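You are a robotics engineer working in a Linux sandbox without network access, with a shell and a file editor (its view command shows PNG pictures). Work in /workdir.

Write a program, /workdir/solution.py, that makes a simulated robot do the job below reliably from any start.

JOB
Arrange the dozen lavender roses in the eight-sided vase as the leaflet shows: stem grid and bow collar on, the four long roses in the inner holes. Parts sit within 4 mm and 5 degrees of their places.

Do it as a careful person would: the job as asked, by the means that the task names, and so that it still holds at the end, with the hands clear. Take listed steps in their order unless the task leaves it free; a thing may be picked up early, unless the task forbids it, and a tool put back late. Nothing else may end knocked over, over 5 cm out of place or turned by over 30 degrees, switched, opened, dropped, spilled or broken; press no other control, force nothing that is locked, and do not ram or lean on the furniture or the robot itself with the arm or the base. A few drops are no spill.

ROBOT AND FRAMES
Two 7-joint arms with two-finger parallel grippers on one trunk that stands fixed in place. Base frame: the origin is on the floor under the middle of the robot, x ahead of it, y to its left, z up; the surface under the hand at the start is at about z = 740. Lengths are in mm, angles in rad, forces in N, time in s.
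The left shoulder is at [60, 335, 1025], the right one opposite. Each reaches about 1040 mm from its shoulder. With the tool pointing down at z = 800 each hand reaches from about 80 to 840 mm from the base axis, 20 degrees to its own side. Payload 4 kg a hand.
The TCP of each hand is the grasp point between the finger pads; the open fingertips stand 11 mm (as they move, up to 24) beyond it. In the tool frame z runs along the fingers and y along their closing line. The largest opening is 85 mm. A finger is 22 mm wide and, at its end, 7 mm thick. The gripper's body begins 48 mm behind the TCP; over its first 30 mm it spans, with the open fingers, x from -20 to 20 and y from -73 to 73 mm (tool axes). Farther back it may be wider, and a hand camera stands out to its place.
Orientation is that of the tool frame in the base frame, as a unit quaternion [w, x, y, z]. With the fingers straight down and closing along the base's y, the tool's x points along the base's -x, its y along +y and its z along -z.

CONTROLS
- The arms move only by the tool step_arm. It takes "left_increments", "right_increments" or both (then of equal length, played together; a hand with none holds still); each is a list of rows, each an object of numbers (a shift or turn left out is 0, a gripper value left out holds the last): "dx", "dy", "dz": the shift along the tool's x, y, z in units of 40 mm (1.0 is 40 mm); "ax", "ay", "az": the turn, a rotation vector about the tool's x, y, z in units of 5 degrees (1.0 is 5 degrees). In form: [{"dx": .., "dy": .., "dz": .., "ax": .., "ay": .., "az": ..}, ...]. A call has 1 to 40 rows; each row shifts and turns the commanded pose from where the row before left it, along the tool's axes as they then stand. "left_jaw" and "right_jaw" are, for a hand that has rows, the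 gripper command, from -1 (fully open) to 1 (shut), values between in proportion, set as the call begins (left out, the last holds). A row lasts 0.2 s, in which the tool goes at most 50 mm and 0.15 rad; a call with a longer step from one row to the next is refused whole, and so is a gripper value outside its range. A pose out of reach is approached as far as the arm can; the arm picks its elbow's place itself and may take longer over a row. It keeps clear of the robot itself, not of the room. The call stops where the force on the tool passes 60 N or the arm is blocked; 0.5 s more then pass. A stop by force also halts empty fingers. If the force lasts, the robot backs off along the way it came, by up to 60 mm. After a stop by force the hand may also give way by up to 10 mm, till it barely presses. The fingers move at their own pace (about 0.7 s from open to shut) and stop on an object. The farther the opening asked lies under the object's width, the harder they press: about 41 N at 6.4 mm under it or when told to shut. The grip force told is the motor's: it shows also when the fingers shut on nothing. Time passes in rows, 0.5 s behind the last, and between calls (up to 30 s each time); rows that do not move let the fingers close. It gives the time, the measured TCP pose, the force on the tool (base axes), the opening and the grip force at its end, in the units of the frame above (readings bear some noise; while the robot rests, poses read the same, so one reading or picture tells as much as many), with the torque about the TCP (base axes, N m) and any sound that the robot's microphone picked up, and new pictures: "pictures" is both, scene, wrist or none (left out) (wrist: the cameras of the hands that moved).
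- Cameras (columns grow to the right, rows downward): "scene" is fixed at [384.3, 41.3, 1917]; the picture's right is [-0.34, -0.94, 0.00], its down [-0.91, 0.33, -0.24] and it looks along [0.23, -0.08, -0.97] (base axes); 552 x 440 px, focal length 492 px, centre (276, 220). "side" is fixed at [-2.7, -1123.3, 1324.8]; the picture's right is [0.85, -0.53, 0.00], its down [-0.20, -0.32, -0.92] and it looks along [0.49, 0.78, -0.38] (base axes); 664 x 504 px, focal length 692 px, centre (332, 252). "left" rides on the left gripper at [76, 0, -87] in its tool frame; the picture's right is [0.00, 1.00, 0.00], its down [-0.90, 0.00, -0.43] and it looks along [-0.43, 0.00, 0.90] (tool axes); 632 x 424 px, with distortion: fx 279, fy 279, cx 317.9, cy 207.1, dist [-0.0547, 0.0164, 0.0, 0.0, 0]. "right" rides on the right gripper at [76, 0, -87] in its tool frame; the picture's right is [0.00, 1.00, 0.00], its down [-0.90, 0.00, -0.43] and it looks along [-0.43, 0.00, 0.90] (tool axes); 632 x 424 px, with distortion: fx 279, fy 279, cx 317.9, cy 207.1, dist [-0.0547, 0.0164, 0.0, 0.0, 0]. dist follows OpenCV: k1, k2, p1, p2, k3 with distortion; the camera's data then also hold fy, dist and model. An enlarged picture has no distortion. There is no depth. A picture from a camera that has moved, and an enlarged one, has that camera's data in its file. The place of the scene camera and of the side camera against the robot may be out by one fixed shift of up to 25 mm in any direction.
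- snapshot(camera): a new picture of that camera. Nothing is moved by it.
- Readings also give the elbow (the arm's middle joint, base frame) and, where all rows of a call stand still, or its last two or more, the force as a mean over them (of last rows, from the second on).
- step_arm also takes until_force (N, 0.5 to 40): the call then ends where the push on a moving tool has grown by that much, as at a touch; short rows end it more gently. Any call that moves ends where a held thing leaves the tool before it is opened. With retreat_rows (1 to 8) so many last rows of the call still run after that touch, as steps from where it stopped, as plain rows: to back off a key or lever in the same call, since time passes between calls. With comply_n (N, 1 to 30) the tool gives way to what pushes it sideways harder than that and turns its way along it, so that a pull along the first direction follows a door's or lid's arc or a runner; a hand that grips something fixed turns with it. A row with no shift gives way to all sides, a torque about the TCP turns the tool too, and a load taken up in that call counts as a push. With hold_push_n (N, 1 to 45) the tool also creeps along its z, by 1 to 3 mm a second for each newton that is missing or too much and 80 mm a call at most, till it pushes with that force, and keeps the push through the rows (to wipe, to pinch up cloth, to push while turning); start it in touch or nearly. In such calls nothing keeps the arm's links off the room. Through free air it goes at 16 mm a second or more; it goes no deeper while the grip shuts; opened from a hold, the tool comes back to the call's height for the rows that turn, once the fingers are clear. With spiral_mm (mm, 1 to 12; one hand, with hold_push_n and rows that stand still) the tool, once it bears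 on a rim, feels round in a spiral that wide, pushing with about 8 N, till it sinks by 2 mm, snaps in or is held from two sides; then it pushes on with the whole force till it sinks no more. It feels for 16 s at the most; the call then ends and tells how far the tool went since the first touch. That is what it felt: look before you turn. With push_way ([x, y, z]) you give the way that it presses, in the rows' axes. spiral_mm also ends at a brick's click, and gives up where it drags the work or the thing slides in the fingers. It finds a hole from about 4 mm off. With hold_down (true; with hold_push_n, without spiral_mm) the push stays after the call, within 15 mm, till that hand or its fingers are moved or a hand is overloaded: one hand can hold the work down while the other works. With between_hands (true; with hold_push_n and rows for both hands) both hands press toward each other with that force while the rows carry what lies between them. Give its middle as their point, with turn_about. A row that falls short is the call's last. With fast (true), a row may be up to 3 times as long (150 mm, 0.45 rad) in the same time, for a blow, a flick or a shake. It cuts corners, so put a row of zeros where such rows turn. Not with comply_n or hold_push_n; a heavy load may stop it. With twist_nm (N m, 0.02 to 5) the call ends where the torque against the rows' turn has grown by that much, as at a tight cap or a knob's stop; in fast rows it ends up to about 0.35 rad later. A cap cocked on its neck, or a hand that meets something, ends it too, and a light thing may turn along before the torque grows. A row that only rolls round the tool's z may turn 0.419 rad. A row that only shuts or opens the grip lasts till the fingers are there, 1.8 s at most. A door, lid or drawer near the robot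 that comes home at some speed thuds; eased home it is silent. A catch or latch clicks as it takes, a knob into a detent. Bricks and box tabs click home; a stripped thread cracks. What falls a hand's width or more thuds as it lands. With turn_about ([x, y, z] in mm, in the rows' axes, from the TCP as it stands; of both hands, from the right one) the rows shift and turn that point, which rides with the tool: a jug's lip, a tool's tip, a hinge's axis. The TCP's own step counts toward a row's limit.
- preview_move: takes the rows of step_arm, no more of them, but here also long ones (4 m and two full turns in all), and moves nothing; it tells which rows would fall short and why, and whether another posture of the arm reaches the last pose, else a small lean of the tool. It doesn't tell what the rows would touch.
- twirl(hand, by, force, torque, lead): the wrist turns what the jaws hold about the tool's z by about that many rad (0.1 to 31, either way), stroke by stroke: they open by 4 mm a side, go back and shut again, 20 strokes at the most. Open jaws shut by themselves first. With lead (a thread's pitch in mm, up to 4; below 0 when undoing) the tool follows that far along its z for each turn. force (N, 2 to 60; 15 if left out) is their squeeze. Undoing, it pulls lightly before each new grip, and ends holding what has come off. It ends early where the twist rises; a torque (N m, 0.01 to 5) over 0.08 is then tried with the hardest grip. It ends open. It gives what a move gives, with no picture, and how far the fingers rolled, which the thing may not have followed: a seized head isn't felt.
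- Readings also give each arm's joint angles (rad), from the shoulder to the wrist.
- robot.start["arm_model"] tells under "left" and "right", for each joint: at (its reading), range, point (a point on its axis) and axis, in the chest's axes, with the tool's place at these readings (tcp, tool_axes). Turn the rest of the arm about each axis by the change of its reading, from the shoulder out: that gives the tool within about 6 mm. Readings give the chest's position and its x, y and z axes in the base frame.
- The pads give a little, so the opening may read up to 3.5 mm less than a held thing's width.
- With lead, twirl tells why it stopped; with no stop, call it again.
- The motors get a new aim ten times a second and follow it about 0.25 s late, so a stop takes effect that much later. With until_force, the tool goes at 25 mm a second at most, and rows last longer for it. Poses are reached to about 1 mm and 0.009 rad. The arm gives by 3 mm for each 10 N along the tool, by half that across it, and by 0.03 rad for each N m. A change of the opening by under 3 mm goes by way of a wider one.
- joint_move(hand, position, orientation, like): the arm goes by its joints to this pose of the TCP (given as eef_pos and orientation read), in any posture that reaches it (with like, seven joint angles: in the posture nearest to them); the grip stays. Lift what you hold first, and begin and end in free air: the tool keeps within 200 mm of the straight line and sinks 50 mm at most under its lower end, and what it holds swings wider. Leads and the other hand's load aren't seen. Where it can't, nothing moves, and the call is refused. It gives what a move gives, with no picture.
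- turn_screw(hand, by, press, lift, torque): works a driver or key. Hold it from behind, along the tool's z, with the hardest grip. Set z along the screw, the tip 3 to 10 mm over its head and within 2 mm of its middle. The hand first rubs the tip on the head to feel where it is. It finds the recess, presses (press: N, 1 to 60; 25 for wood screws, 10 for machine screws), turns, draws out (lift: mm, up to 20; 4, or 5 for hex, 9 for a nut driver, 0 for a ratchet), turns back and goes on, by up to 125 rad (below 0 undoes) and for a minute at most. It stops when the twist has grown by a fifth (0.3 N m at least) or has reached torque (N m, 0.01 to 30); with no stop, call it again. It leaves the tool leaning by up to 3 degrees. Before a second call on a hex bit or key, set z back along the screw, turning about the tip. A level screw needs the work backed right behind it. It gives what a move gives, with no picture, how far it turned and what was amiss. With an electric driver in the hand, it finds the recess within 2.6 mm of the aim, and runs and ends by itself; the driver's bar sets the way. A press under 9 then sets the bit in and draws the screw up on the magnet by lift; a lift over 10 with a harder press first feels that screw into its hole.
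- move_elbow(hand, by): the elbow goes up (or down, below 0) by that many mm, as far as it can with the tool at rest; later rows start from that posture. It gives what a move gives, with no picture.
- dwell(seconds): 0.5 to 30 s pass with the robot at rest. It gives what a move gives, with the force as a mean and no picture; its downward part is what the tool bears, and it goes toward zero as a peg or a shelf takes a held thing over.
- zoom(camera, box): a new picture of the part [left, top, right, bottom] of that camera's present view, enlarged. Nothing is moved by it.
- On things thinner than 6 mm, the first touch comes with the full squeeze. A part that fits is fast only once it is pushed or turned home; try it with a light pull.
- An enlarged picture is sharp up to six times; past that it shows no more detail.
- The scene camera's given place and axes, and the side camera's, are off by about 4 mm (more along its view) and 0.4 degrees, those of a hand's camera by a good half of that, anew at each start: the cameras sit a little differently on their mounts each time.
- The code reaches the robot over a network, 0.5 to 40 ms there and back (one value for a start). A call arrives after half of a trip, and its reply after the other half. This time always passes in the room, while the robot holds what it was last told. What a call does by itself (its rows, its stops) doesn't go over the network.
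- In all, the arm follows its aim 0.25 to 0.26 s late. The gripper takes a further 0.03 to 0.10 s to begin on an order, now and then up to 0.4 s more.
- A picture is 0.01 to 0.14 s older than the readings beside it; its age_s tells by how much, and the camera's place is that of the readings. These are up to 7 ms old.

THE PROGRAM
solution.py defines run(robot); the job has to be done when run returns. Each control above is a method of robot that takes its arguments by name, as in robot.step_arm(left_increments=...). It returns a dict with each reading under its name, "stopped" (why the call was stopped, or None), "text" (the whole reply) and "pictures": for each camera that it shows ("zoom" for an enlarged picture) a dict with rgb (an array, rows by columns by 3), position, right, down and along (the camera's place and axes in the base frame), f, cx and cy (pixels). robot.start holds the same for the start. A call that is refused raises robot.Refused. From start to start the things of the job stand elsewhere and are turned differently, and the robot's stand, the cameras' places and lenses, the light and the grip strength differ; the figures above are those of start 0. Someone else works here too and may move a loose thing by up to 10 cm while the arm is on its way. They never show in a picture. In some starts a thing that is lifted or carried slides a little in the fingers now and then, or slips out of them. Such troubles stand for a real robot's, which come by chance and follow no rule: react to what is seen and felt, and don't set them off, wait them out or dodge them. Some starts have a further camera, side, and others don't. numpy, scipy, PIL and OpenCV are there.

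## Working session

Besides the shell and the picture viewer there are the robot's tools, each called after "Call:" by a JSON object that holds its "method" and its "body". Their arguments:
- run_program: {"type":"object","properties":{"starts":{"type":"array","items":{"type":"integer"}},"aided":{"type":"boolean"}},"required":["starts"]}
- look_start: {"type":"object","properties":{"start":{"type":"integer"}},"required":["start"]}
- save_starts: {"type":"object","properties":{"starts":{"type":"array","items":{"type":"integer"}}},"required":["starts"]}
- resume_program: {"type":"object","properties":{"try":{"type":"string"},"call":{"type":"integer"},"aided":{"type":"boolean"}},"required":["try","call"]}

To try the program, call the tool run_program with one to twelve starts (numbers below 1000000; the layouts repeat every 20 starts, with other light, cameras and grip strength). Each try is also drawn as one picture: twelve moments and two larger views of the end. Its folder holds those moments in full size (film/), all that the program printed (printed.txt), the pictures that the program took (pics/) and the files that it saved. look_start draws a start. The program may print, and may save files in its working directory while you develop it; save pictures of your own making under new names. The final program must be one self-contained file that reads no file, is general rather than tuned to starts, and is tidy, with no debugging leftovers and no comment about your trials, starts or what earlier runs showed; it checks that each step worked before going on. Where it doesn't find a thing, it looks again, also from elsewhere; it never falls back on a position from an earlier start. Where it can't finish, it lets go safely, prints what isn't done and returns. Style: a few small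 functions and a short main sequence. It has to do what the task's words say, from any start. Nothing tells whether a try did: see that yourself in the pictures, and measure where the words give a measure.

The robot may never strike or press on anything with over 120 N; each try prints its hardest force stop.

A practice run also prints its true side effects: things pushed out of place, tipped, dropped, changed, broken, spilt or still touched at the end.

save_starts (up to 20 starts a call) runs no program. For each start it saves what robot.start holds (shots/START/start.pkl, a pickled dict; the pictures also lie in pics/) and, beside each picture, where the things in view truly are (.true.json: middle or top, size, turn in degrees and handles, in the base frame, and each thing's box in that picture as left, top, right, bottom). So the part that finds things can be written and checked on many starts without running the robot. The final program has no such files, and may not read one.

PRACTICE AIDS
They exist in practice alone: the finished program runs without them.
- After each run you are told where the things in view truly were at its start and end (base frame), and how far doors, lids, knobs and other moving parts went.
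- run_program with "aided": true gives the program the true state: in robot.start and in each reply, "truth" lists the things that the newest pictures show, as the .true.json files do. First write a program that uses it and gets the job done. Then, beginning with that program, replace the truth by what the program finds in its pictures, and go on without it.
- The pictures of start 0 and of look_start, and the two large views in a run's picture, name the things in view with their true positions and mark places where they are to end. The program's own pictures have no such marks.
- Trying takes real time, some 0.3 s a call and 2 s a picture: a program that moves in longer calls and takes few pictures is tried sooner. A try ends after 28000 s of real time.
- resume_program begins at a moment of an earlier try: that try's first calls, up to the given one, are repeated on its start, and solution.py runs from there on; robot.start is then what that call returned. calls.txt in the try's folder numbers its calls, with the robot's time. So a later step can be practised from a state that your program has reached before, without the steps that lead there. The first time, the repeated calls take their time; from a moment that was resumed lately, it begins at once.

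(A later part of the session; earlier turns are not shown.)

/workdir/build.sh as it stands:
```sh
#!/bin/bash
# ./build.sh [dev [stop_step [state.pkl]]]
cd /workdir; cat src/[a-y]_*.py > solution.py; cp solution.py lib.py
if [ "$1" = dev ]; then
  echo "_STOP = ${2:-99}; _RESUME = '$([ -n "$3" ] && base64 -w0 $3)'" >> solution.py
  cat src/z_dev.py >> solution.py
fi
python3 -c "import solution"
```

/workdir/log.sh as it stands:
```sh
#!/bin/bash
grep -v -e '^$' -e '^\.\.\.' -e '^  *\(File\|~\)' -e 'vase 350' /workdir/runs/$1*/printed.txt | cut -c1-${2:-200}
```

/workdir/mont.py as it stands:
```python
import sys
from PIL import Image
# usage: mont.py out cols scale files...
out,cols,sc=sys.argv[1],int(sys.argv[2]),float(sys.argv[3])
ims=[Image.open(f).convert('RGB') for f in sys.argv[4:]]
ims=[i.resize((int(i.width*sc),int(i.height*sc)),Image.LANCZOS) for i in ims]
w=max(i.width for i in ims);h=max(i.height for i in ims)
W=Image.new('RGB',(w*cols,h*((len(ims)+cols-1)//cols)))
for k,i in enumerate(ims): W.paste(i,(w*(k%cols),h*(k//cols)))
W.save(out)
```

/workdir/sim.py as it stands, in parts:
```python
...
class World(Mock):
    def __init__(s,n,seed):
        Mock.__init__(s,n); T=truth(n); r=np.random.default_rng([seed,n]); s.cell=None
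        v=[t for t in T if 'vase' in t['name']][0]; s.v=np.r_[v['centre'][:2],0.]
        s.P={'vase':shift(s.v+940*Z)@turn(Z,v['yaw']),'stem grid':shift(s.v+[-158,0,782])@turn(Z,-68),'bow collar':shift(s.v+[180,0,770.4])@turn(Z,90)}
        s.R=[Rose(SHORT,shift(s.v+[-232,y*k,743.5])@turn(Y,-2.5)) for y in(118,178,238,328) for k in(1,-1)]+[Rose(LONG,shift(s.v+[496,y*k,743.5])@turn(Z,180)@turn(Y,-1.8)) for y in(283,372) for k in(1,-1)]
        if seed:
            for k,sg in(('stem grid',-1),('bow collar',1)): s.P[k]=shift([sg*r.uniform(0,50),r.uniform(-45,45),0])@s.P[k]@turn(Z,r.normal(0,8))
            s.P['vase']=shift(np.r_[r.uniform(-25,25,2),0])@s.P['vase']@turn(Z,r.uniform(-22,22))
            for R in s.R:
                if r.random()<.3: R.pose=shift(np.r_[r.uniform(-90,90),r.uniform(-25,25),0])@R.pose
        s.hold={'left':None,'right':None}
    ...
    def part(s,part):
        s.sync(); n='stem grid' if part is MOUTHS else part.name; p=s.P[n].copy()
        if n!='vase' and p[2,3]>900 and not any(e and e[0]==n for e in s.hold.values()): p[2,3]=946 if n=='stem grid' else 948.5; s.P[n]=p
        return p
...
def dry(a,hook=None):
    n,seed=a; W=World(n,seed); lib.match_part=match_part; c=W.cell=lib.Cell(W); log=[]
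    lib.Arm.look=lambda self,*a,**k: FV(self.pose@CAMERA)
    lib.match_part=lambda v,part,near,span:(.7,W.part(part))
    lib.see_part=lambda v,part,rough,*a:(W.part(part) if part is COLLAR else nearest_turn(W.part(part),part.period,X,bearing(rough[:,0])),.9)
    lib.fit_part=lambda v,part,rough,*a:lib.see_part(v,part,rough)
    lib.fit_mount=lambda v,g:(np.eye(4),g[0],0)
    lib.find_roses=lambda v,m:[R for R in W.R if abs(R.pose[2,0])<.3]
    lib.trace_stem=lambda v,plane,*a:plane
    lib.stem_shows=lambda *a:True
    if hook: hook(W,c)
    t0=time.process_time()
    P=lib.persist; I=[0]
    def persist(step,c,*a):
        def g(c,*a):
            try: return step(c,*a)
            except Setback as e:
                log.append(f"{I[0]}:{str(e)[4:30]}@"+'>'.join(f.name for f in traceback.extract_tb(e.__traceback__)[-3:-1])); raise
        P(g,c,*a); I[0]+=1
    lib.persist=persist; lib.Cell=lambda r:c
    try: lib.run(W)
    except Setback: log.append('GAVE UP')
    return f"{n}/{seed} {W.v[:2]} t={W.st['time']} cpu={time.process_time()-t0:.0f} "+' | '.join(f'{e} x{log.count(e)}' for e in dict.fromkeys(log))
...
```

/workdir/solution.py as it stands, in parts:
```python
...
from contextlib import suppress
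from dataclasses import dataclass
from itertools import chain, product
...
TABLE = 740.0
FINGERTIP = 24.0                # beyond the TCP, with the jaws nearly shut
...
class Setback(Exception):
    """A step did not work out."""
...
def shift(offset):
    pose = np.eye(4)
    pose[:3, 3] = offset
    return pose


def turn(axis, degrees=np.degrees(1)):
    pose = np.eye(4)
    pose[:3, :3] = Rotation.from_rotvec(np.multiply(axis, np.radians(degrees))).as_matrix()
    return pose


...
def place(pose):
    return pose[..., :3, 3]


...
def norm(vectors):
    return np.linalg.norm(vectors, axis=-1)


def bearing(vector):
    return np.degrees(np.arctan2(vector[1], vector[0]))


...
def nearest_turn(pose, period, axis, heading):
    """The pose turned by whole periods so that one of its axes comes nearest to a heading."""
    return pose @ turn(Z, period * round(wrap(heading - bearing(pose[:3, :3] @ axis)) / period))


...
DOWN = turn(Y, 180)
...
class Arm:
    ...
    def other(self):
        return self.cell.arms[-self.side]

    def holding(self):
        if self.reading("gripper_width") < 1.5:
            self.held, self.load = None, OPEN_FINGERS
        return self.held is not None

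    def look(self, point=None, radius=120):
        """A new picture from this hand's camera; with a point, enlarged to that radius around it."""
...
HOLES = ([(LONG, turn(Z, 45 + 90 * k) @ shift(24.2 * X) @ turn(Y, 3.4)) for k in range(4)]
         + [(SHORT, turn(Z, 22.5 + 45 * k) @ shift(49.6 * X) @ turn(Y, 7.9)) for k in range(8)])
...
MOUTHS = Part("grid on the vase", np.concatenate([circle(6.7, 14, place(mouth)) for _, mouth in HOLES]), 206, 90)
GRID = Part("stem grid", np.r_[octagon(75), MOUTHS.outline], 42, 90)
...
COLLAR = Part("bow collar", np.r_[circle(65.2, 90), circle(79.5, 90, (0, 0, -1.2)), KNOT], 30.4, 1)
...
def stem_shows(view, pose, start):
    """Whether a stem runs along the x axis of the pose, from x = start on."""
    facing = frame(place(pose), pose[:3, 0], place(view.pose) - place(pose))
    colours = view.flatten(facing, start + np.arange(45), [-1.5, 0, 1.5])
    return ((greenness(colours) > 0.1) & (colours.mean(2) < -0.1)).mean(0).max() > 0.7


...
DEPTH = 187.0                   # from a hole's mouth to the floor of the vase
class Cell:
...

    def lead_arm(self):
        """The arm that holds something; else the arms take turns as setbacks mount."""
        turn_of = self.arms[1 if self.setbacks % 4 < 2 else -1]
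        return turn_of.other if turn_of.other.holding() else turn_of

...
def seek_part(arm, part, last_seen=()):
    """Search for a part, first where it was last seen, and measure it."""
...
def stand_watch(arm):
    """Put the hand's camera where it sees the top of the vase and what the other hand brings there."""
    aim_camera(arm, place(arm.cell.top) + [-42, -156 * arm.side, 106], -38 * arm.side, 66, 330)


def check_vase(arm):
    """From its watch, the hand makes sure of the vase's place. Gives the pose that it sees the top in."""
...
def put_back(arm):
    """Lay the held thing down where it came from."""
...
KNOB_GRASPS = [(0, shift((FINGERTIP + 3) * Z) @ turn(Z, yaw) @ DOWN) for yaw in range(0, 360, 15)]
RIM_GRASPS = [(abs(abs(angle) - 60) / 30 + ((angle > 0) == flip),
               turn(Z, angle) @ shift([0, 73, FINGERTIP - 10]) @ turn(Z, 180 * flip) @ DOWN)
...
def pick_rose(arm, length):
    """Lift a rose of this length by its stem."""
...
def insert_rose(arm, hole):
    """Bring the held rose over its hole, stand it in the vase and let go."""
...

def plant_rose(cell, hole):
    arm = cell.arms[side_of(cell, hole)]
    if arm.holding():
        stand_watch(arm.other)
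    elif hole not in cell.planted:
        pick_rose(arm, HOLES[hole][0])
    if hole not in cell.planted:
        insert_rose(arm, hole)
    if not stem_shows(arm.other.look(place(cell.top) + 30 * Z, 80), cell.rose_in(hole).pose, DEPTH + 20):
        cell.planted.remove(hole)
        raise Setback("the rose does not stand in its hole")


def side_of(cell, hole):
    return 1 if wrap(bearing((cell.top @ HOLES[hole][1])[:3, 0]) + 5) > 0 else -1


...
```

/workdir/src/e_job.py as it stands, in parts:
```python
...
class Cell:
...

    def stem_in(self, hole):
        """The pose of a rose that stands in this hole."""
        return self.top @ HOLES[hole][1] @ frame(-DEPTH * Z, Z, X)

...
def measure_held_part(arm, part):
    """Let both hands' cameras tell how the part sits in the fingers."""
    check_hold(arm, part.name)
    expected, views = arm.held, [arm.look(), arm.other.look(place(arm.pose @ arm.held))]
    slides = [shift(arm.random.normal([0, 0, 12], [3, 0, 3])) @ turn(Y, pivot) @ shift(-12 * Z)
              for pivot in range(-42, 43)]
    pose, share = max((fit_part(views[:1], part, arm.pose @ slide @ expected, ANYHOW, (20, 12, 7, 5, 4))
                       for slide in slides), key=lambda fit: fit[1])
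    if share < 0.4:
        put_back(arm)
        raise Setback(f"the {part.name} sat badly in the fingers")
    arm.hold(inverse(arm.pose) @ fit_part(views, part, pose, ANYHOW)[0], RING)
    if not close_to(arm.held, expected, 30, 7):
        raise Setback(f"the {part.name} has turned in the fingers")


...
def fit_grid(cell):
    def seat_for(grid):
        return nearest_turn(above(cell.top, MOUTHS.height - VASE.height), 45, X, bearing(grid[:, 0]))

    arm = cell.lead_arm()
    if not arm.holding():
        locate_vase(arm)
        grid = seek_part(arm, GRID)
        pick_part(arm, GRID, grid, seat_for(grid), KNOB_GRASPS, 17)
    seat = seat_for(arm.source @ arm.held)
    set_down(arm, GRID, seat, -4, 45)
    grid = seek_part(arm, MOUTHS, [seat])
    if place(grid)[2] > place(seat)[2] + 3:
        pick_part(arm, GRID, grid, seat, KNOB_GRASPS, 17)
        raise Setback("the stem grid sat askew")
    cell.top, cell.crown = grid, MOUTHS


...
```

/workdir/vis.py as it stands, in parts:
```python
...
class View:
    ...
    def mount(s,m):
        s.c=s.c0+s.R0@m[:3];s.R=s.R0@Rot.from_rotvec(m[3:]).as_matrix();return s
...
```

```bash
cd /workdir && for d in runs/*/; do python3 - $d <<'E'
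import sys,re
t=open(sys.argv[1]+'printed.txt').read()
m=re.findall(r'eight\([^)]*\)',t)
if m: print(sys.argv[1],m)
E
done; for r in 023 024; do ./log.sh $r 150 | grep -n -e eight -e '=====' -e '!!!' | cut -c1-150; done
```

```text
runs/009_start5/ ['eight(450,40,840 y-67 t0)']
runs/010_start5/ ['eight(450,40,840 y-67 t0)']
runs/011_start5/ ['eight(450,40,840 y-67 t0)', 'eight(450,40,840 y-68 t0)']
runs/012_start5/ ['eight(450,40,840 y-68 t0)', 'eight(450,40,840 y-68 t0)']
runs/013_start5/ ['eight(450,40,840 y-68 t0)', 'eight(450,40,840 y-68 t0)']
runs/014_start5/ ['eight(450,40,840 y-68 t0)', 'eight(450,40,840 y-68 t0)']
runs/015_start5/ ['eight(450,40,840 y-68 t0)', 'eight(450,40,840 y-68 t0)']
runs/016_start5/ ['eight(450,40,840 y-68 t0)', 'eight(450,40,840 y-68 t0)']
runs/017_start5/ ['eight(450,40,840 y-67 t0)', 'eight(450,40,840 y-67 t0)']
runs/018_start0/ ['eight(550,-10,840 y-68 t0)']
runs/018_start1/ ['eight(441,143,840 y-86 t0)']
runs/020_start1/ ['eight(441,143,840 y-86 t0)']
runs/021_start0/ ['eight(545,-64,840 y-67 t0)', 'eight(545,-64,840 y-67 t0)']
runs/021_start1/ ['eight(441,143,840 y-86 t0)']
runs/022_start1/ ['eight(441,143,840 y-86 t0)']
runs/025_start0/ ['eight(550,-10,840 y-67 t0)']
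runs/025_start12/ ['eight(450,-10,840 y-68 t0)']
runs/025_start3/ ['eight(500,90,840 y-68 t0)']
```

```bash
cd /workdir && ./log.sh 025_start0 400 | grep -e 'stem (' -e END | cut -c1-200;  ./log.sh 025_start12 400 | grep -e 'stem (' -e END -e '=====' | cut -c1-200
```

```text
      TRUE stem (382,-51,774 y-69 t0)
      TRUE stem (382,-51,905 y-70 t0)
      TRUE stem (550,-10,1037 y-68 t0)
      TRUE stem (549,-11,938 y-68 t0)
END eight(550,-10,840 y-67 t0) stem (551,-11,938 y-67 t0) bow c(544,-13,933 y-68 t0) long (567,23,1108 y-97 t4) long (519,3,1109 y-83 t4) long (587,-25,1108 y97 t5) long (541,-44,1109 y76 t4) short(55
===== 0/0 step 0 calibrate () <[451.2 -11.4 940. ] [24.  0.  0.]>
===== 91/47 step 1 fit_grid () <[451.2 -11.4 940. ] [24.  0.  0.]>
      TRUE stem (292,-10,905 y-68 t0)
      TRUE stem (452,-11,1037 y-67 t1)
      TRUE stem (451,-9,938 y-68 t0)
===== 166/86 step 2 fit_collar () <[452.3  -9.5 946.2] [22.6  0.   0. ]>
===== 220/120 step 3 plant_rose (1) <[452.3  -9.5 946.2] [22.6  0.   0. ]>
===== 275/149 step 4 plant_rose (0) <[452.6  -9.1 945.4] [22.5  0.   0. ]>
===== 324/178 step 5 plant_rose (3) <[452.8  -9.2 945.2] [22.5  0.   0. ]>
===== 381/210 step 6 plant_rose (2) <[452.2  -9.8 945.3] [22.5  0.   0. ]>
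===== 428/238 step 7 plant_rose (7) <[452.2  -9.8 945.4] [22.6  0.   0. ]>
===== 486/269 step 8 plant_rose (10) <[452.5  -9.5 945.5] [22.6  0.   0. ]>
===== 537/299 step 9 plant_rose (8) <[452.6  -9.6 945.4] [22.6  0.   0. ]>
===== 595/335 step 10 plant_rose (9) <[452.8  -9.6 945.3] [22.7  0.   0. ]>
===== 675/374 step 11 plant_rose (11) <[452.7  -9.8 945.6] [22.7  0.   0. ]>
===== 739/408 step 12 plant_rose (4) <[452.9  -9.7 945.4] [22.9  0.   0. ]>
===== 1010/561 step 13 plant_rose (6) <[452.9  -9.5 945.6] [22.9  0.   0. ]>
===== 1061/590 step 14 plant_rose (5) <[452.9  -9.6 945.5] [22.8  0.   0. ]>
===== 1146/631 step 15 withdraw (left) <[453.1  -9.8 945.3] [22.7  0.   0. ]>
===== 1157/635 step 16 withdraw (right) <[453.1  -9.8 945.3] [22.7  0.   0. ]>
END eight(450,-10,840 y-68 t0) stem (451,-10,938 y-67 t0) bow c(445,-13,933 y-68 t0) long (466,22,1109 y-104 t4) long (416,4,1108 y-90 t5) long (486,-23,1109 y104 t4) long (439,-43,1109 y83 t4) short(
```

```bash
cd /workdir && cat > ed.py <<'E'
def sub(path,a,b):
    s=open(path).read(); assert s.count(a)==1,(a,s.count(a)); open(path,'w').write(s.replace(a,b))
def between(path,a,b,new):
    s=open(path).read(); i=s.index(a); j=s.index(b,i) if b else len(s); open(path,'w').write(s[:i]+new+s[j:])
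H,A,V,R,J,D=['src/%s.py'%n for n in 'a_head b_arm c_vision d_roses e_job z_dev'.split()]
E
python3 - <<'E'
from ed import *
between(J,'    def lead_arm','    def stem_in','''    def lead_arm(self, side=None):
        """The arm that holds something, else that of the side; with no side, they take turns as setbacks mount."""
        arm = self.arms[side or (1 if self.setbacks % 4 < 2 else -1)]
        return arm.other if arm.other.holding() else arm

''')
between(J,'def plant_rose','def side_of','''def plant_rose(cell, hole):
    arm = cell.lead_arm(side_of(cell, hole))
    if arm.holding() or hole in cell.planted:
        stand_watch(arm.other)
    else:
        pick_rose(arm, HOLES[hole][0])
    if hole not in cell.planted:
        insert_rose(arm, hole)
    if not stem_shows(arm.other.look(place(cell.top) + 30 * Z, 80), cell.stem_in(hole), DEPTH + 20):
        check_vase(arm.other)
        cell.planted.remove(hole)
        raise Setback("the rose does not stand in its hole")


''')
s=open('sim.py').read()
s=s.replace("lib.see_part=lambda v,part,rough,*a:(W.part(part) if part is COLLAR else nearest_turn(W.part(part),part.period,X,bearing(rough[:,0])),.9)","lib.see_part=lambda v,part,rough,*a:(W.part(part) if part is COLLAR else nearest_turn(W.part(part),part.period,X,bearing(rough[:,0])),.9*(norm(place(rough)-place(W.part(part)))<70))")
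s=s.replace("lib.stem_shows=lambda *a:True","lib.stem_shows=lambda *a:True; lib.print=lambda t:t.startswith('Not') and log.append(t)")
open('sim.py','w').write(s)
E
./build.sh dev 4; cat >> solution.py <<'E'
_sd = set_down
def set_down(arm, part, seat, stop, opening):
    _sd(arm, part, seat @ turn(Z, 12 * (part is COLLAR)), stop, opening)
E
python3 sim.py 3,5 0
```

```text
3/0 [500.  90.] t=650.1 cpu=57 
5/0 [450.  40.] t=621.9 cpu=56 
```

```bash
cd /workdir && (nohup python3 sim.py 0,1,3,5,12,4 1,2,3 > /tmp/sim1.txt 2>&1 &) ; sleep 3
```

```text
(no output)
```

Call:
{"method": "run_program", "body": {"starts": [3], "aided": true}}

```text
start 3: the program ran to its end; ended at 386 s after 202 calls; force stops 0; side effects: none; picture: runs/026_start3/film.png
truly, at the start (base frame, mm): eight-sided vase middle [500.0, 90.0, 840.0], turned -68.0 degrees; stem grid middle [340.0, 88.0, 774.0], turned -71.0 degrees; bow collar middle [680.0, 90.0, 755.0], turned 90.0 degrees; long lavender rose middle [646.0, 462.0, 754.0], turned 180.0 degrees; long lavender rose middle [646.0, 373.0, 754.0], turned 180.0 degrees; long lavender rose middle [646.0, -193.0, 754.0], turned 180.0 degrees; long lavender rose middle [646.0, -282.0, 754.0], turned 180.0 degrees; short lavender rose middle [524.0, 418.0, 754.0], turned 0.0 degrees; short lavender rose middle [524.0, 328.0, 754.0], turned 0.0 degrees; short lavender rose middle [524.0, 268.0, 754.0], turned 0.0 degrees; short lavender rose middle [524.0, 208.0, 754.0], turned 0.0 degrees; short lavender rose middle [524.0, -28.0, 754.0], turned 0.0 degrees; short lavender rose middle [524.0, -88.0, 754.0], turned 0.0 degrees; short lavender rose middle [524.0, -148.0, 754.0], turned 0.0 degrees; short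 lavender rose middle [524.0, -238.0, 754.0], turned 0.0 degrees
truly, at the end (base frame, mm): eight-sided vase middle [500.0, 90.0, 840.0], turned -68.0 degrees; stem grid middle [501.0, 91.0, 938.0], turned -67.0 degrees; bow collar middle [495.0, 89.0, 933.0], turned -66.0 degrees; long lavender rose middle [646.0, 462.0, 754.0], turned 180.0 degrees; long lavender rose middle [469.0, 103.0, 1109.0], turned -76.0 degrees; long lavender rose middle [646.0, -193.0, 754.0], turned 180.0 degrees; long lavender rose middle [646.0, -282.0, 754.0], turned 180.0 degrees; short lavender rose middle [524.0, 418.0, 754.0], turned 0.0 degrees; short lavender rose middle [524.0, 328.0, 754.0], turned 0.0 degrees; short lavender rose middle [524.0, 268.0, 754.0], turned 0.0 degrees; short lavender rose middle [524.0, 208.0, 754.0], turned 0.0 degrees; short lavender rose middle [524.0, -28.0, 754.0], turned 0.0 degrees; short lavender rose middle [524.0, -88.0, 754.0], turned 0.0 degrees; short lavender rose middle [524.0, -148.0, 754.0], turned 0.0 degrees; short lavender rose middle [524.0, -238.0, 754.0], turned 0.0 degrees
```

```bash
cd /workdir; ./log.sh 026 170 | sed -n '/step 1 /,$p'; cat /tmp/sim1.txt
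```

```text
===== 100/44 step 1 fit_grid () <[502.   92.1 940. ] [24.  0.  0.]>
108/47 see_part  vase -> (<[500.3  89.6 938.6] [22.6  0.   0. ]> 0.88)
108/48 match_part  stem grid 450 -> (0.48 <[342.   88.1 782. ] [18.  0.  0.]>)
108/49 match_part  stem grid 450 -> (0.71 <[358.   78.1 782. ] [18.  0.  0.]>)
120/53 see_part  stem grid -> (<[340.2  87.2 782.3] [18.9  0.   0. ]> 0.91)
132/59 fit_part  stem grid -> (<[340.   87.4 782.2] [18.9  0.   0. ]> 0.82)
    135/60 glide touch False [340.   86.8 808.5] left [-0.2 -0.4 -0.7] F [-0.4  0.4 -0.7] w 29.0
138/63 take left 29 17 -> <[339.9  87.  808.6] [-161.2    0.1 -180. ]>
      TRUE stem (340,89,905 y-71 t0)
152/70 see_part  vase -> (<[500.   89.9 939.5] [22.8  0.   0. ]> 0.55)
      TRUE stem (501,90,1037 y-68 t0)
152/72 held part <[-0.2  0.1 26.3] [-180.     0.1  179.9]> shares (0.64 0.64 0.64 0.56)
    158/74 glide touch False [ 500.8   89.5 1016.1] left [0.6 0.1 0.2] F [ 0.7 -0.3 -3.6] w 16.9
    159/75 glide touch False [ 499.6   89.5 1000.2] left [-0.3  0.3 -0.6] F [-0.2  0.2 -3.9] w 16.9
    160/76 glide touch False [500.   88.6 989.6] left [-0.3 -0.5  0.4] F [-0.4  0.1 -5.1] w 16.9
    162/77 glide touch True [500.9  89.4 972.6] left [ 0.5 -0.1  5.8] F [ 0.6 -2.3 -3.9] w 16.9
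170/83 see_part  grid on the vase -> (<[501.3  89.8 943.6] [22.7  0.   0. ]> 0.84)
      TRUE stem (501,91,938 y-67 t0)
===== 170/83 step 2 fit_collar () <[501.3  89.8 943.6] [22.7  0.   0. ]>
171/85 see_part  bow collar -> (<[501.4  90.  965.3] [114.5   0.    0. ]> 0.25)
171/86 match_part  bow collar 450 -> (0.48 <[674.   90.1 770.4] [0. 0. 0.]>)
171/87 match_part  bow collar 450 -> (0.43 <[694.   78.1 770.4] [0. 0. 0.]>)
177/90 see_part  bow collar -> (<[673.   89.2 769.1] [89.9  0.   0. ]> 0.93)
      TRUE rose (900,87,873 y-86 t0)
190/96 fit_part  bow collar -> (<[673.2  88.8 771.5] [89.9  0.   0. ]> 0.75)
    192/97 glide touch False [662.9 162.1 782.9] left [-0.7  0.5 -0.1] F [0.1 0.1 0.3] w 27.1
196/100 take left 26.50 14.50 -> <[663.  161.9 783.7] [  7.5  -0.1 180. ]>
      TRUE bow c(676,90,887 y87 t1)
209/106 see_part  grid on the vase -> (<[500.8  91.2 945.8] [23.  0.  0.]> 0.92)
      TRUE bow c(497,90,1044 y-59 t8)
209/108 held part <[-0.9 71.3 13.7] [-72.8   3.5 175.6]> shares (0.39 0.40 0.42 0.28)
209/108 !!!!! SETBACK the bow collar has turned in the fingers
g: the bow collar has turned in the fingers
216/111 see_part  grid on the vase -> (<[501.   91.2 945.8] [23.  0.  0.]> 0.85)
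    236/118 glide touch False [663.  162.3 783.9] left [0.  0.4 0.2] F [ 0.3  0.9 -0.2] w 12.7
239/120 held part None shares (0.32 0.33 0.40 0.16)
239/120 !!!!! SETBACK the bow collar sat badly in the fingers
g: the bow collar sat badly in the fingers
250/124 see_part  bow collar -> (<[502.1  89.7 965.4] [115.5   0.    0. ]> 0.24)
      TRUE bow c(674,90,755 y86 t0)
250/125 match_part  bow collar 450 -> (0.50 <[668.   90.1 770.4] [0. 0. 0.]>)
250/126 match_part  bow collar 450 -> (0.29 <[688.   80.1 770.4] [0. 0. 0.]>)
254/129 see_part  bow collar -> (<[667.8  90.4 770.5] [85.9  0.   0. ]> 0.81)
264/134 fit_part  bow collar -> (<[667.9  89.8 772.4] [85.9  0.   0. ]> 0.62)
    266/135 glide touch False [671.9  18.1 784.3] left [-0.2  0.6 -0.2] F [ 0.3  0.1 -0.2] w 26.7
270/138 take right 26.50 14.50 -> <[671.9  18.  784.1] [  3.6   0.  180. ]>
291/147 see_part  grid on the vase -> (<[500.9  88.7 945.6] [22.6  0.   0. ]> 0.71)
      TRUE bow c(494,85,1032 y-58 t1)
291/149 held part <[  3.3 -73.7  12.2] [ -90.8   -0.5 -179.7]> shares (0.51 0.51 0.52 0.35)
291/149 !!!!! SETBACK the bow collar has turned in the fingers
g: the bow collar has turned in the fingers
300/153 see_part  grid on the vase -> (<[501.   88.6 945.4] [22.6  0.   0. ]> 0.76)
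      TRUE bow c(495,88,1032 y-66 t2)
300/155 held part <[  3.2 -73.4  12. ] [-90.9   0.4 180. ]> shares (0.51 0.52 0.52 0.35)
    308/157 glide touch False [ 463.3  153.  1002.7] left [ 0.2  0.5 -1. ] F [-0.3 -0.7 -0.2] w 14.1
    309/158 glide touch False [463.3 152.6 989. ] left [ 0.4  0.5 -0.3] F [ 0.4 -0.4  0.2] w 14.1
    310/159 glide touch False [462.4 152.6 977.2] left [-0.4  0.6  0.1] F [ 0.5  1.  -0.4] w 14.1
    312/160 glide touch True [462.9 153.4 970.9] left [-0.3  1.5  8.1] F [ 0.1  0.  -0.1] w 14.1
325/167 see_part  grid on the vase -> (<[501.8  90.5 945.7] [22.8  0.   0. ]> 0.87)
      TRUE bow c(495,89,933 y-66 t0)
328/169 see_part  bow collar -> (<[502.1  91.5 948.6] [-65.9   0.    0. ]> 0.72)
===== 328/169 step 3 plant_rose (1) <[501.8  90.5 945.7] [22.8  0.   0. ]>
350/177 seek_rose left 699.00 -> (Rose699<[997.4 374.  743.5] [-179.9   -1.8    0. ]> 385.00 0)
    355/182 glide touch False [611.9 373.4 766.2] left [-1.1  1.3 -0.3] F [-0.1 -0.2 -0.1] w 18.7
359/185 take left 19 6.30 -> <[612.1 372.3 766.3] [-179.9   -1.9 -179.9]>
      TRUE long (650,373,883 y-180 t88)
368/190 see_part  grid on the vase -> (<[502.3  91.2 945.8] [23.  0.  0.]> 0.95)
      TRUE long (419,264,1331 y-76 t3)
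368/191 held <[-385.9    0.     8.8] [  0.   -0.1 180. ]>
370/193 stem_shows  45.00 -> True
      TRUE long (460,109,1332 y-76 t3)
    372/194 glide touch False [ 455.9  118.5 1350.9] left [ 0.7 -0.2  0.3] F [ 0.4  0.  -0.9] w 6.4
    373/195 glide touch False [ 457.   118.4 1337.7] left [1.4 0.2 1.2] F [ 0.1  0.9 -0.6] w 6.4
    374/196 glide touch False [ 455.9  117.9 1309.9] left [0.1 0.5 0.1] F [-0.9 -0.3 -1.1] w 6.4
    382/197 glide touch True [ 464.2  113.3 1142.5] left [-2.4  0.4 23.9] F [ 0.  -1.2 -0.1] w 6.4
386/199 insert_rose left 1 -> None
      TRUE long (469,103,1109 y-76 t3)
386/200 stem_shows  207.00 -> True
mounts [('left', array([ 0.6, -0.9, -0.6]), '<[ 0.  -1.5 -1.5] [-0.1 -0.1 -0.1]>'), ('right', array([0. , 0. , 0.6]), '<[-5.1  4.1 -4.2] [-0.   0.2 -0.1]>')] real 615 cpu
END eight(500,90,840 y-68 t0) stem (501,91,938 y-67 t0) bow c(495,89,933 y-66 t0) long (646,462,754 y180 t88) long (469,103,1109 y-76 t3) long (646,-193,754 y180 t88) lon
0/1 [550. -10.] t=245.2 cpu=34 2:left arm finds no clear wa@fit_collar>pick_part x6 | 2:right arm finds no clear w@fit_collar>pick_part x6 | Not done: 'g' and what follows it; 0 of 12 roses are in the vase. x1
1/1 [441. 143.] t=640.9 cpu=48 7:right arm falls short@plant_rose>insert_rose x1
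3/1 [500.  90.] t=647.8 cpu=53 
5/1 [450.  40.] t=622.4 cpu=53 
12/1 [450. -10.] t=634.6 cpu=49 
4/1 [550.  90.] t=622.6 cpu=54 6:right arm falls short@plant_rose>insert_rose x1
0/2 [550. -10.] t=678.9 cpu=53 2:left arm finds no clear wa@fit_collar>pick_part x2
1/2 [441. 143.] t=697.4 cpu=48 1:left arm finds no clear wa@fit_grid>pick_part x2
3/2 [500.  90.] t=638.9 cpu=52 6:right arm falls short@plant_rose>insert_rose x1
5/2 [450.  40.] t=629.5 cpu=46 
12/2 [450. -10.] t=629.5 cpu=44 
4/2 [550.  90.] t=626.8 cpu=47 
0/3 [550. -10.] t=694.4 cpu=52 2:left arm finds no clear wa@fit_collar>pick_part x2
1/3 [441. 143.] t=630.8 cpu=51 
3/3 [500.  90.] t=651.6 cpu=47 
5/3 [450.  40.] t=641.0 cpu=48 6:right arm falls short@plant_rose>insert_rose x1
12/3 [450. -10.] t=630.5 cpu=50 
4/3 [550.  90.] t=630.4 cpu=50 
```

```bash
cd /workdir && ls runs/026_start3/pics/*.png | xargs -n1 basename | tr '\n' ' '; cat why.py mock.py
```

```text
000_left.png 000_right.png 000_scene.png 000_side.png 005_right.png 006_scene.png 012_zoom.png 016_zoom.png 019_zoom.png 023_zoom.png 025_zoom.png 029_zoom.png 032_left.png 033_scene.png 037_zoom.png 043_zoom.png 045_zoom.png 048_zoom.png 050_zoom.png 057_zoom.png 061_zoom.png 062_left.png 063_scene.png 068_zoom.png 076_left.png 089_zoom.png 090_left.png 091_zoom.png 104_zoom.png 106_zoom.png 107_left.png 108_scene.png 111_zoom.png 118_left.png 130_zoom.png 131_left.png 132_zoom.png 135_zoom.png 136_left.png 137_zoom.png 151_zoom.png 152_right.png 153_scene.png 156_zoom.png 162_right.png 176_zoom.png 177_right.png 178_zoom.png 183_zoom.png 184_right.png 185_zoom.png 198_zoom.png 200_zoom.png 205_left.png 213_left.png 223_zoom.png 224_zoom.png 227_zoom.png 234_zoom.png 235_side.png 236_scene.png from sim import *
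from collections import Counter
def names(arm):
    c=arm.cell; n=len(c.posts()); return ['vase']*3+['trunk']*3+['wall']+['leaf']*(len(ROOM)-1)+['rose']*(n-6-len(ROOM))+['o%d'%i for i in range(len(arm.other.posts()))]+['own']
def explain(arm,choices):
    posts=np.r_[arm.cell.posts(),arm.other.posts()]; N=names(arm); q0=arm.reading('joint angles'); g=arm.gaps(q0[None],posts)[0]
    print('now',q0,place(arm.pose),N[g.argmin()],g.min().round(),'other',place(arm.other.pose),arm.other.reading('joint angles'))
    for price,poses in choices[:14]:
        first,good=arm.solve(poses[0],np.clip(arm.random.normal(EASY,1,(300,7)),arm.low,arm.high)); first=last=first[good&(first[:,1]>0)&(first[:,5]>0)]; why=['ok']*len(first)
        for k,pose in enumerate(poses):
            if not len(last): break
            q,good=arm.solve(pose,last); B=arm.balls(q); G=arm.gaps(q,posts) if k==0 else gaps_to_posts(B[:,2:LINKS+len(HAND)-3],posts)
            for i in range(len(q)):
                if why[i]=='ok':
                    if not good[i]: why[i]=f'{k}ik{np.minimum(q[i]-arm.low,arm.high-q[i]).argmin()}'
                    elif G[i].min()<8:
                        j=G[i].argmin(); b=-1 if j==len(posts) else np.argmin([gaps_to_posts(B[i,m:m+1],posts[j:j+1])[0] for m in range(B.shape[1] if k==0 else 21)]); why[i]=f'{k}{N[j]}-b{b}'
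                    elif np.abs(q[i]-last[i]).max()>1: why[i]=f'{k}jump'
            last=q
        ok=[q for q,w in zip(first,why) if w=='ok']
        print('  ',round(price,1),place(poses[0]).round(),Counter(why).most_common(4),ok[0] if ok else '')
def hook(W,c):
    t=lib.Arm.travel
    def travel(arm,choices):
        try: return t(arm,choices)
        except Setback:
            print('planted',c.planted,[f.name for f in traceback.extract_stack()[-4:-1]]); explain(arm,choices); raise SystemExit
    lib.Arm.travel=travel
if __name__=='__main__': print(dry((int(sys.argv[1]),int(sys.argv[2])),hook))
import pickle,numpy as np
from kin import *
class Mock:
    class Refused(Exception): pass
    def __init__(s,n):
        s.start=pickle.load(open(f'shots/{n}/start.pkl','rb'));s.start['truth']=[]
        s.K={h:Kin(s.start,h) for h in('left','right')};s.st=dict(s.start)
    def set(s,h,q):
        p,R,_,_=s.K[h].fk(q);s.st=dict(s.st)
        s.st[h+'_eef_pos']=p[0];s.st[h+'_orientation']=Rot.from_matrix(R[0]).as_quat(scalar_first=True);s.st[h+'_joint angles']=q[0]
    def joint_move(s,hand,position,orientation,like):
        q=np.array([like])
        s.st['time']=round(s.st['time']+np.abs(q[0]-s.st[hand+'_joint angles']).max()*3+.6,1);s.set(hand,q);return s.st
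    def step_arm(s,**k):
        for h in s.K:
            for r in k.get(h+'_increments',[]):
                q=np.array(s.st[h+'_joint angles']);p,R,_,_=s.K[h].fk(q)
                v=np.array([r.get(a,0) for a in('dx','dy','dz','ax','ay','az')])
                P=np.eye(4);P[:3,3]=p[0]+R[0]@v[:3]*40;P[:3,:3]=R[0]@Rot.from_rotvec(np.radians(v[3:]*5)).as_matrix();q,ok=s.cell.arms[1 if h=='left' else -1].solve(P,q[None]);s.set(h,q);s.st['time']=round(s.st['time']+.2,1)
        return s.st
    def snapshot(s,**k): return s.st
    zoom=snapshot
```

```bash
cd /workdir && python3 mont.py /tmp/m.png 3 1 runs/026_start3/pics/{131_left,136_left,177_right,132_zoom,137_zoom,178_zoom}.png; python3 why.py 0 1
```

```text
planted set() ['g', 'fit_collar', 'pick_part']
now [ 0.2   1.15 -0.56  0.42  0.18  1.32  0.84] [766.78   2.33 939.16] vase 38.0 other [ 486.2  -448.95 1110.  ] [-0.48  0.33 -0.3   1.27  0.1   1.56 -1.38]
   6.3 [818.  34. 894.] [] 
   5.3 [818.  34. 894.] [] 
   5.1 [712. -59. 894.] [] 
   4.2 [712. -59. 894.] [] 
   3.3 [722. -75. 894.] [] 
   3.3 [722. -75. 894.] [] 
   1.7 [737. -88. 894.] [] 
   2.6 [737. -88. 894.] [] 
   1.4 [754. -96. 894.] [] 
   2.7 [754. -96. 894.] [] 
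   1.7 [ 772. -100.  894.] [] 
   3.4 [ 772. -100.  894.] [] 
   2.1 [791. -99. 894.] [] 
   4.1 [791. -99. 894.] [] 
```

View /tmp/m.png

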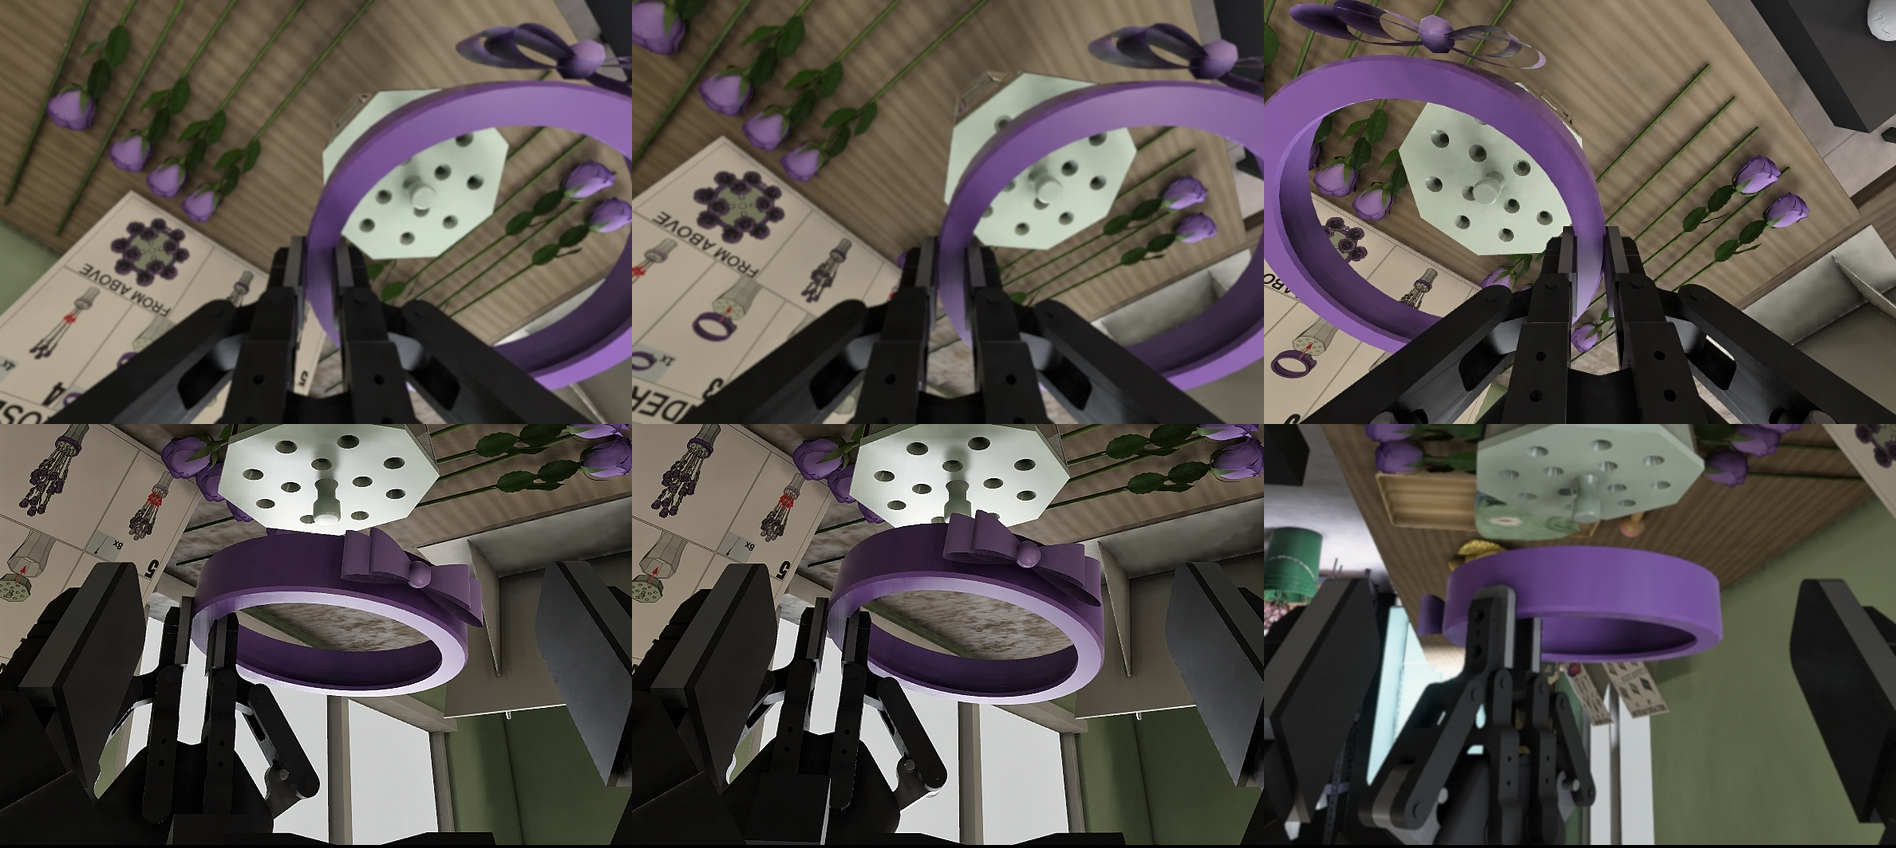

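```bash
cd /workdir && python3 - <<'E'
from ed import *
sub(J,'''    if share < 0.4:
        put_back(arm)
        raise Setback(f"the {part.name} sat badly in the fingers")
''','''    if share < 0.35:
        put_back(arm)
        raise Setback(f"the {part.name} sat badly in the fingers")
    pose = nearest_turn(pose, part.period, X, bearing((arm.pose @ expected)[:, 0]))
''')
between(J,'RIM_GRASPS =','RING =','''RIM_GRASPS = [(abs(abs(angle) - 60) / 30 + ((angle > 0) == flip) + abs(tilt) / 8,
               turn(Z, angle) @ shift([0, 73, -12]) @ turn(Y, tilt) @ shift(FINGERTIP * Z) @ turn(Z, 180 * flip) @ DOWN)
              for angle, flip, tilt in product(np.arange(-127.5, 130, 15), (False, True), (0, 20, -20))]
''')
sub(J,'''    grid = seek_part(arm, MOUTHS, [seat])
    if place(grid)[2] > place(seat)[2] + 3:
''','''    grid = seek_part(arm, replace(GRID, height=MOUTHS.height), [seat])
    if abs(place(grid)[2] - TABLE - MOUTHS.height) > 3:
''')
sub(H,'import dataclass','import dataclass, replace')
s=open('sim.py').read()
s=s.replace("sg*r.uniform(0,50)","sg*r.uniform(0,50)*(1+.6*(sg>0))")
open('sim.py','w').write(s)
E
./build.sh dev 3; cat >> solution.py <<'E'
_sd = set_down
def set_down(arm, part, seat, stop, opening):
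    _sd(arm, part, seat @ turn(Z, 12 * (part is COLLAR)), stop, opening)
E
(nohup python3 sim.py 0,4 0,1,2,3,4,5 > /tmp/sim1.txt 2>&1 &) ; sleep 2
```

```text
(no output)
```

Call:
{"method": "run_program", "body": {"starts": [4], "aided": true}}

```text
start 4: the program ran to its end; ended at 248 s after 132 calls; force stops 0; side effects: none; picture: runs/027_start4/film.png
truly, at the start (base frame, mm): eight-sided vase middle [550.0, 90.0, 840.0], turned -68.0 degrees; stem grid middle [392.0, 90.0, 774.0], turned -68.0 degrees; bow collar middle [730.0, 90.0, 755.0], turned 90.0 degrees; long lavender rose middle [696.0, 462.0, 754.0], turned 180.0 degrees; long lavender rose middle [696.0, 373.0, 754.0], turned 180.0 degrees; long lavender rose middle [696.0, -193.0, 754.0], turned 180.0 degrees; long lavender rose middle [696.0, -282.0, 754.0], turned 180.0 degrees; short lavender rose middle [574.0, 418.0, 754.0], turned 0.0 degrees; short lavender rose middle [574.0, 328.0, 754.0], turned 0.0 degrees; short lavender rose middle [574.0, 268.0, 754.0], turned 0.0 degrees; short lavender rose middle [574.0, 208.0, 754.0], turned 0.0 degrees; short lavender rose middle [574.0, -28.0, 754.0], turned 0.0 degrees; short lavender rose middle [574.0, -88.0, 754.0], turned 0.0 degrees; short lavender rose middle [574.0, -148.0, 754.0], turned 0.0 degrees; short lavender rose middle [574.0, -238.0, 754.0], turned 0.0 degrees
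truly, at the end (base frame, mm): eight-sided vase middle [550.0, 90.0, 840.0], turned -68.0 degrees; stem grid middle [549.0, 89.0, 938.0], turned -68.0 degrees; bow collar middle [544.0, 89.0, 933.0], turned -65.0 degrees; long lavender rose middle [696.0, 462.0, 754.0], turned 180.0 degrees; long lavender rose middle [696.0, 373.0, 754.0], turned 180.0 degrees; long lavender rose middle [696.0, -193.0, 754.0], turned 180.0 degrees; long lavender rose middle [696.0, -282.0, 754.0], turned 180.0 degrees; short lavender rose middle [574.0, 418.0, 754.0], turned 0.0 degrees; short lavender rose middle [574.0, 328.0, 754.0], turned 0.0 degrees; short lavender rose middle [574.0, 268.0, 754.0], turned 0.0 degrees; short lavender rose middle [574.0, 208.0, 754.0], turned 0.0 degrees; short lavender rose middle [574.0, -28.0, 754.0], turned 0.0 degrees; short lavender rose middle [574.0, -88.0, 754.0], turned 0.0 degrees; short lavender rose middle [574.0, -148.0, 754.0], turned 0.0 degrees; short lavender rose middle [574.0, -238.0, 754.0], turned 0.0 degrees; folded baby t-shirt middle [563.0, -458.0, 775.0], turned -90.0 degrees
```

```bash
cd /workdir; ./log.sh 027 170 | sed -n '/step 1 /,$p'; cat /tmp/sim1.txt
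```

```text
===== 97/45 step 1 fit_grid () <[548.3  87.5 940. ] [21.  0.  0.]>
105/48 see_part  vase -> (<[550.5  88.2 938.8] [22.4  0.   0. ]> 0.85)
105/49 match_part  stem grid 450 -> (0.48 <[392.3  89.5 782. ] [21.  0.  0.]>)
105/50 match_part  stem grid 450 -> (0.71 <[412.3  89.5 782. ] [24.  0.  0.]>)
115/54 see_part  stem grid -> (<[393.   88.5 782.6] [22.4  0.   0. ]> 0.96)
126/60 fit_part  stem grid -> (<[392.4  89.1 782.5] [22.4  0.   0. ]> 0.87)
    129/61 glide touch False [393.2  88.3 809.4] left [ 0.1 -0.1 -0.2] F [0.7 0.3 0. ] w 29.3
133/64 take left 29 17 -> <[393.1  88.5 809.6] [-157.6   -0.  -180. ]>
      TRUE stem (391,90,905 y-68 t0)
143/69 see_part  vase -> (<[551.3  89.9 939.2] [22.7  0.   0. ]> 0.56)
      TRUE stem (550,89,1036 y-67 t1)
143/71 held part <[ 0.1  0.4 27.4] [ 179.9    0.8 -179.7]> shares (0.72 0.72 0.73 0.69)
    149/73 glide touch False [ 551.2   87.2 1017.1] left [ 0.1 -0.9 -0.1] F [-0.4  0.1 -3.8] w 16.7
    150/74 glide touch False [ 551.4   88.8 1001.9] left [ 0.3  0.1 -0.3] F [-0.2 -0.7 -4.8] w 16.7
    152/75 glide touch False [552.1  89.1 989.9] left [ 1.2  0.8 -0.5] F [-1.6 -0.7 -3.8] w 16.7
    153/76 glide touch True [550.3  88.1 973.4] left [-0.   0.4  4.8] F [-0.5  0.2 -2.4] w 16.7
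163/82 see_part  stem grid -> (<[549.7  87.7 946.6] [22.4  0.   0. ]> 0.94)
      TRUE stem (549,89,938 y-68 t0)
===== 163/82 step 2 fit_collar () <[549.7  87.7 946.6] [22.4  0.   0. ]>
165/84 see_part  bow collar -> (<[549.5  87.3 966.3] [115.   0.   0.]> 0.25)
165/85 match_part  bow collar 450 -> (0.59 <[722.3  87.5 770.4] [0. 0. 0.]>)
165/86 match_part  bow collar 450 -> (0.20 <[604.3  47.5 770.4] [0. 0. 0.]>)
170/89 see_part  bow collar -> (<[723.7  88.6 770.1] [89.5  0.   0. ]> 0.93)
      TRUE rose (958,96,873 y-91 t0)
183/95 fit_part  bow collar -> (<[723.7  88.7 771.1] [89.5  0.   0. ]> 0.79)
    185/96 glide touch False [714.2 161.3 782.6] left [-0.6  0.3  0.5] F [-0.4  0.7  0.5] w 27.3
189/99 take left 26.50 14.50 -> <[714.3 161.4 782.6] [   6.9    0.1 -179.8]>
      TRUE bow c(725,88,885 y87 t1)
203/105 see_part  grid on the vase -> (<[550.8  89.3 945.1] [22.5  0.   0. ]> 0.89)
      TRUE bow c(546,86,1036 y-58 t1)
203/107 held part <[-2.5 72.4 10.5] [-78.6  -0.8 178.8]> shares (0.44 0.44 0.48 0.42)
    210/109 glide touch False [ 599.2   35.  1005.8] left [-0.4 -0.5 -0.2] F [ 0.2 -0.6 -0.3] w 14.0
    211/110 glide touch False [600.1  35.5 990.7] left [ 0.2 -0.3 -0.3] F [-0.3  0.7 -0.1] w 14.0
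    212/111 glide touch False [600.1  35.3 979.1] left [ 0.5 -0.5 -0. ] F [-0.5 -0.3 -0.4] w 14.0
    213/112 glide touch True [600.   35.1 970.1] left [ 0.6 -0.8  5.1] F [ 0.1 -0.2  0.3] w 14.0
222/118 see_part  grid on the vase -> (<[549.6  87.6 944.4] [22.5  0.   0. ]> 0.88)
      TRUE bow c(543,84,933 y-54 t0)
224/120 see_part  bow collar -> (<[549.   87.1 947.7] [-54.4   0.    0. ]> 0.79)
    236/124 glide touch False [515.8  -9.  957.3] left [ 0.4 -0.1 -0.5] F [ 0.7  0.6 -0.9] w 0.1
    240/125 glide touch False [487.1   5.8 957.9] left [-0.1 -0.5  0.1] F [-1.  -0.3 -0.1] w 0.1
242/127 turn_collar left -> None
      TRUE bow c(544,89,933 y-65 t0)
248/130 see_part  bow collar -> (<[550.4  90.3 948. ] [-65.   0.   0.]> 0.78)
mounts [('left', array([ 1.3, -0.8, -0.5]), '<[1.6 1.3 1.4] [-0.1  0.   0.2]>'), ('right', array([ 0. ,  0. , -0.2]), '<[-0.7 -0.7  0.8] [ 0.1 -0.2  0.1]>')] real 346 cpu
END eight(550,90,840 y-68 t0) stem (549,89,938 y-68 t0) bow c(544,89,933 y-65 t0) long (696,462,754 y180 t88) long (696,373,754 y180 t88) long (696,-193,754 y180 t88) lon
0/0 [550. -10.] t=667.8 cpu=58 2:left arm finds no clear wa@fit_collar>set_down x3
4/0 [550.  90.] t=639.3 cpu=55 
0/1 [550. -10.] t=233.6 cpu=45 2:left arm finds no clear wa@fit_collar>pick_part x6 | 2:right arm finds no clear w@fit_collar>pick_part x6 | Not done: 'g' and what follows it; 0 of 12 roses are in the vase. x1
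4/1 [550.  90.] t=630.2 cpu=42 6:right arm falls short@plant_rose>insert_rose x1
0/2 [550. -10.] t=683.9 cpu=53 2:left arm finds no clear wa@fit_collar>pick_part x2 | 2:right arm falls short@pick_part>take x1
4/2 [550.  90.] t=638.8 cpu=45 2:left arm falls short@pick_part>take x1
0/3 [550. -10.] t=691.5 cpu=55 2:left arm finds no clear wa@fit_collar>pick_part x2 | 2:right arm falls short@pick_part>take x1
4/3 [550.  90.] t=630.8 cpu=43 
0/4 [550. -10.] t=673.7 cpu=60 2:left arm finds no clear wa@fit_collar>pick_part x2 | 2:right arm finds no clear w@fit_collar>set_down x3
4/4 [550.  90.] t=646.9 cpu=44 
0/5 [550. -10.] t=662.3 cpu=52 2:left arm finds no clear wa@fit_collar>pick_part x2
4/5 [550.  90.] t=535.2 cpu=46 11:left arm finds no clear wa@plant_rose>insert_rose x12 | Not done: 'g' and what follows it; 8 of 12 roses are in the vase. x1
```

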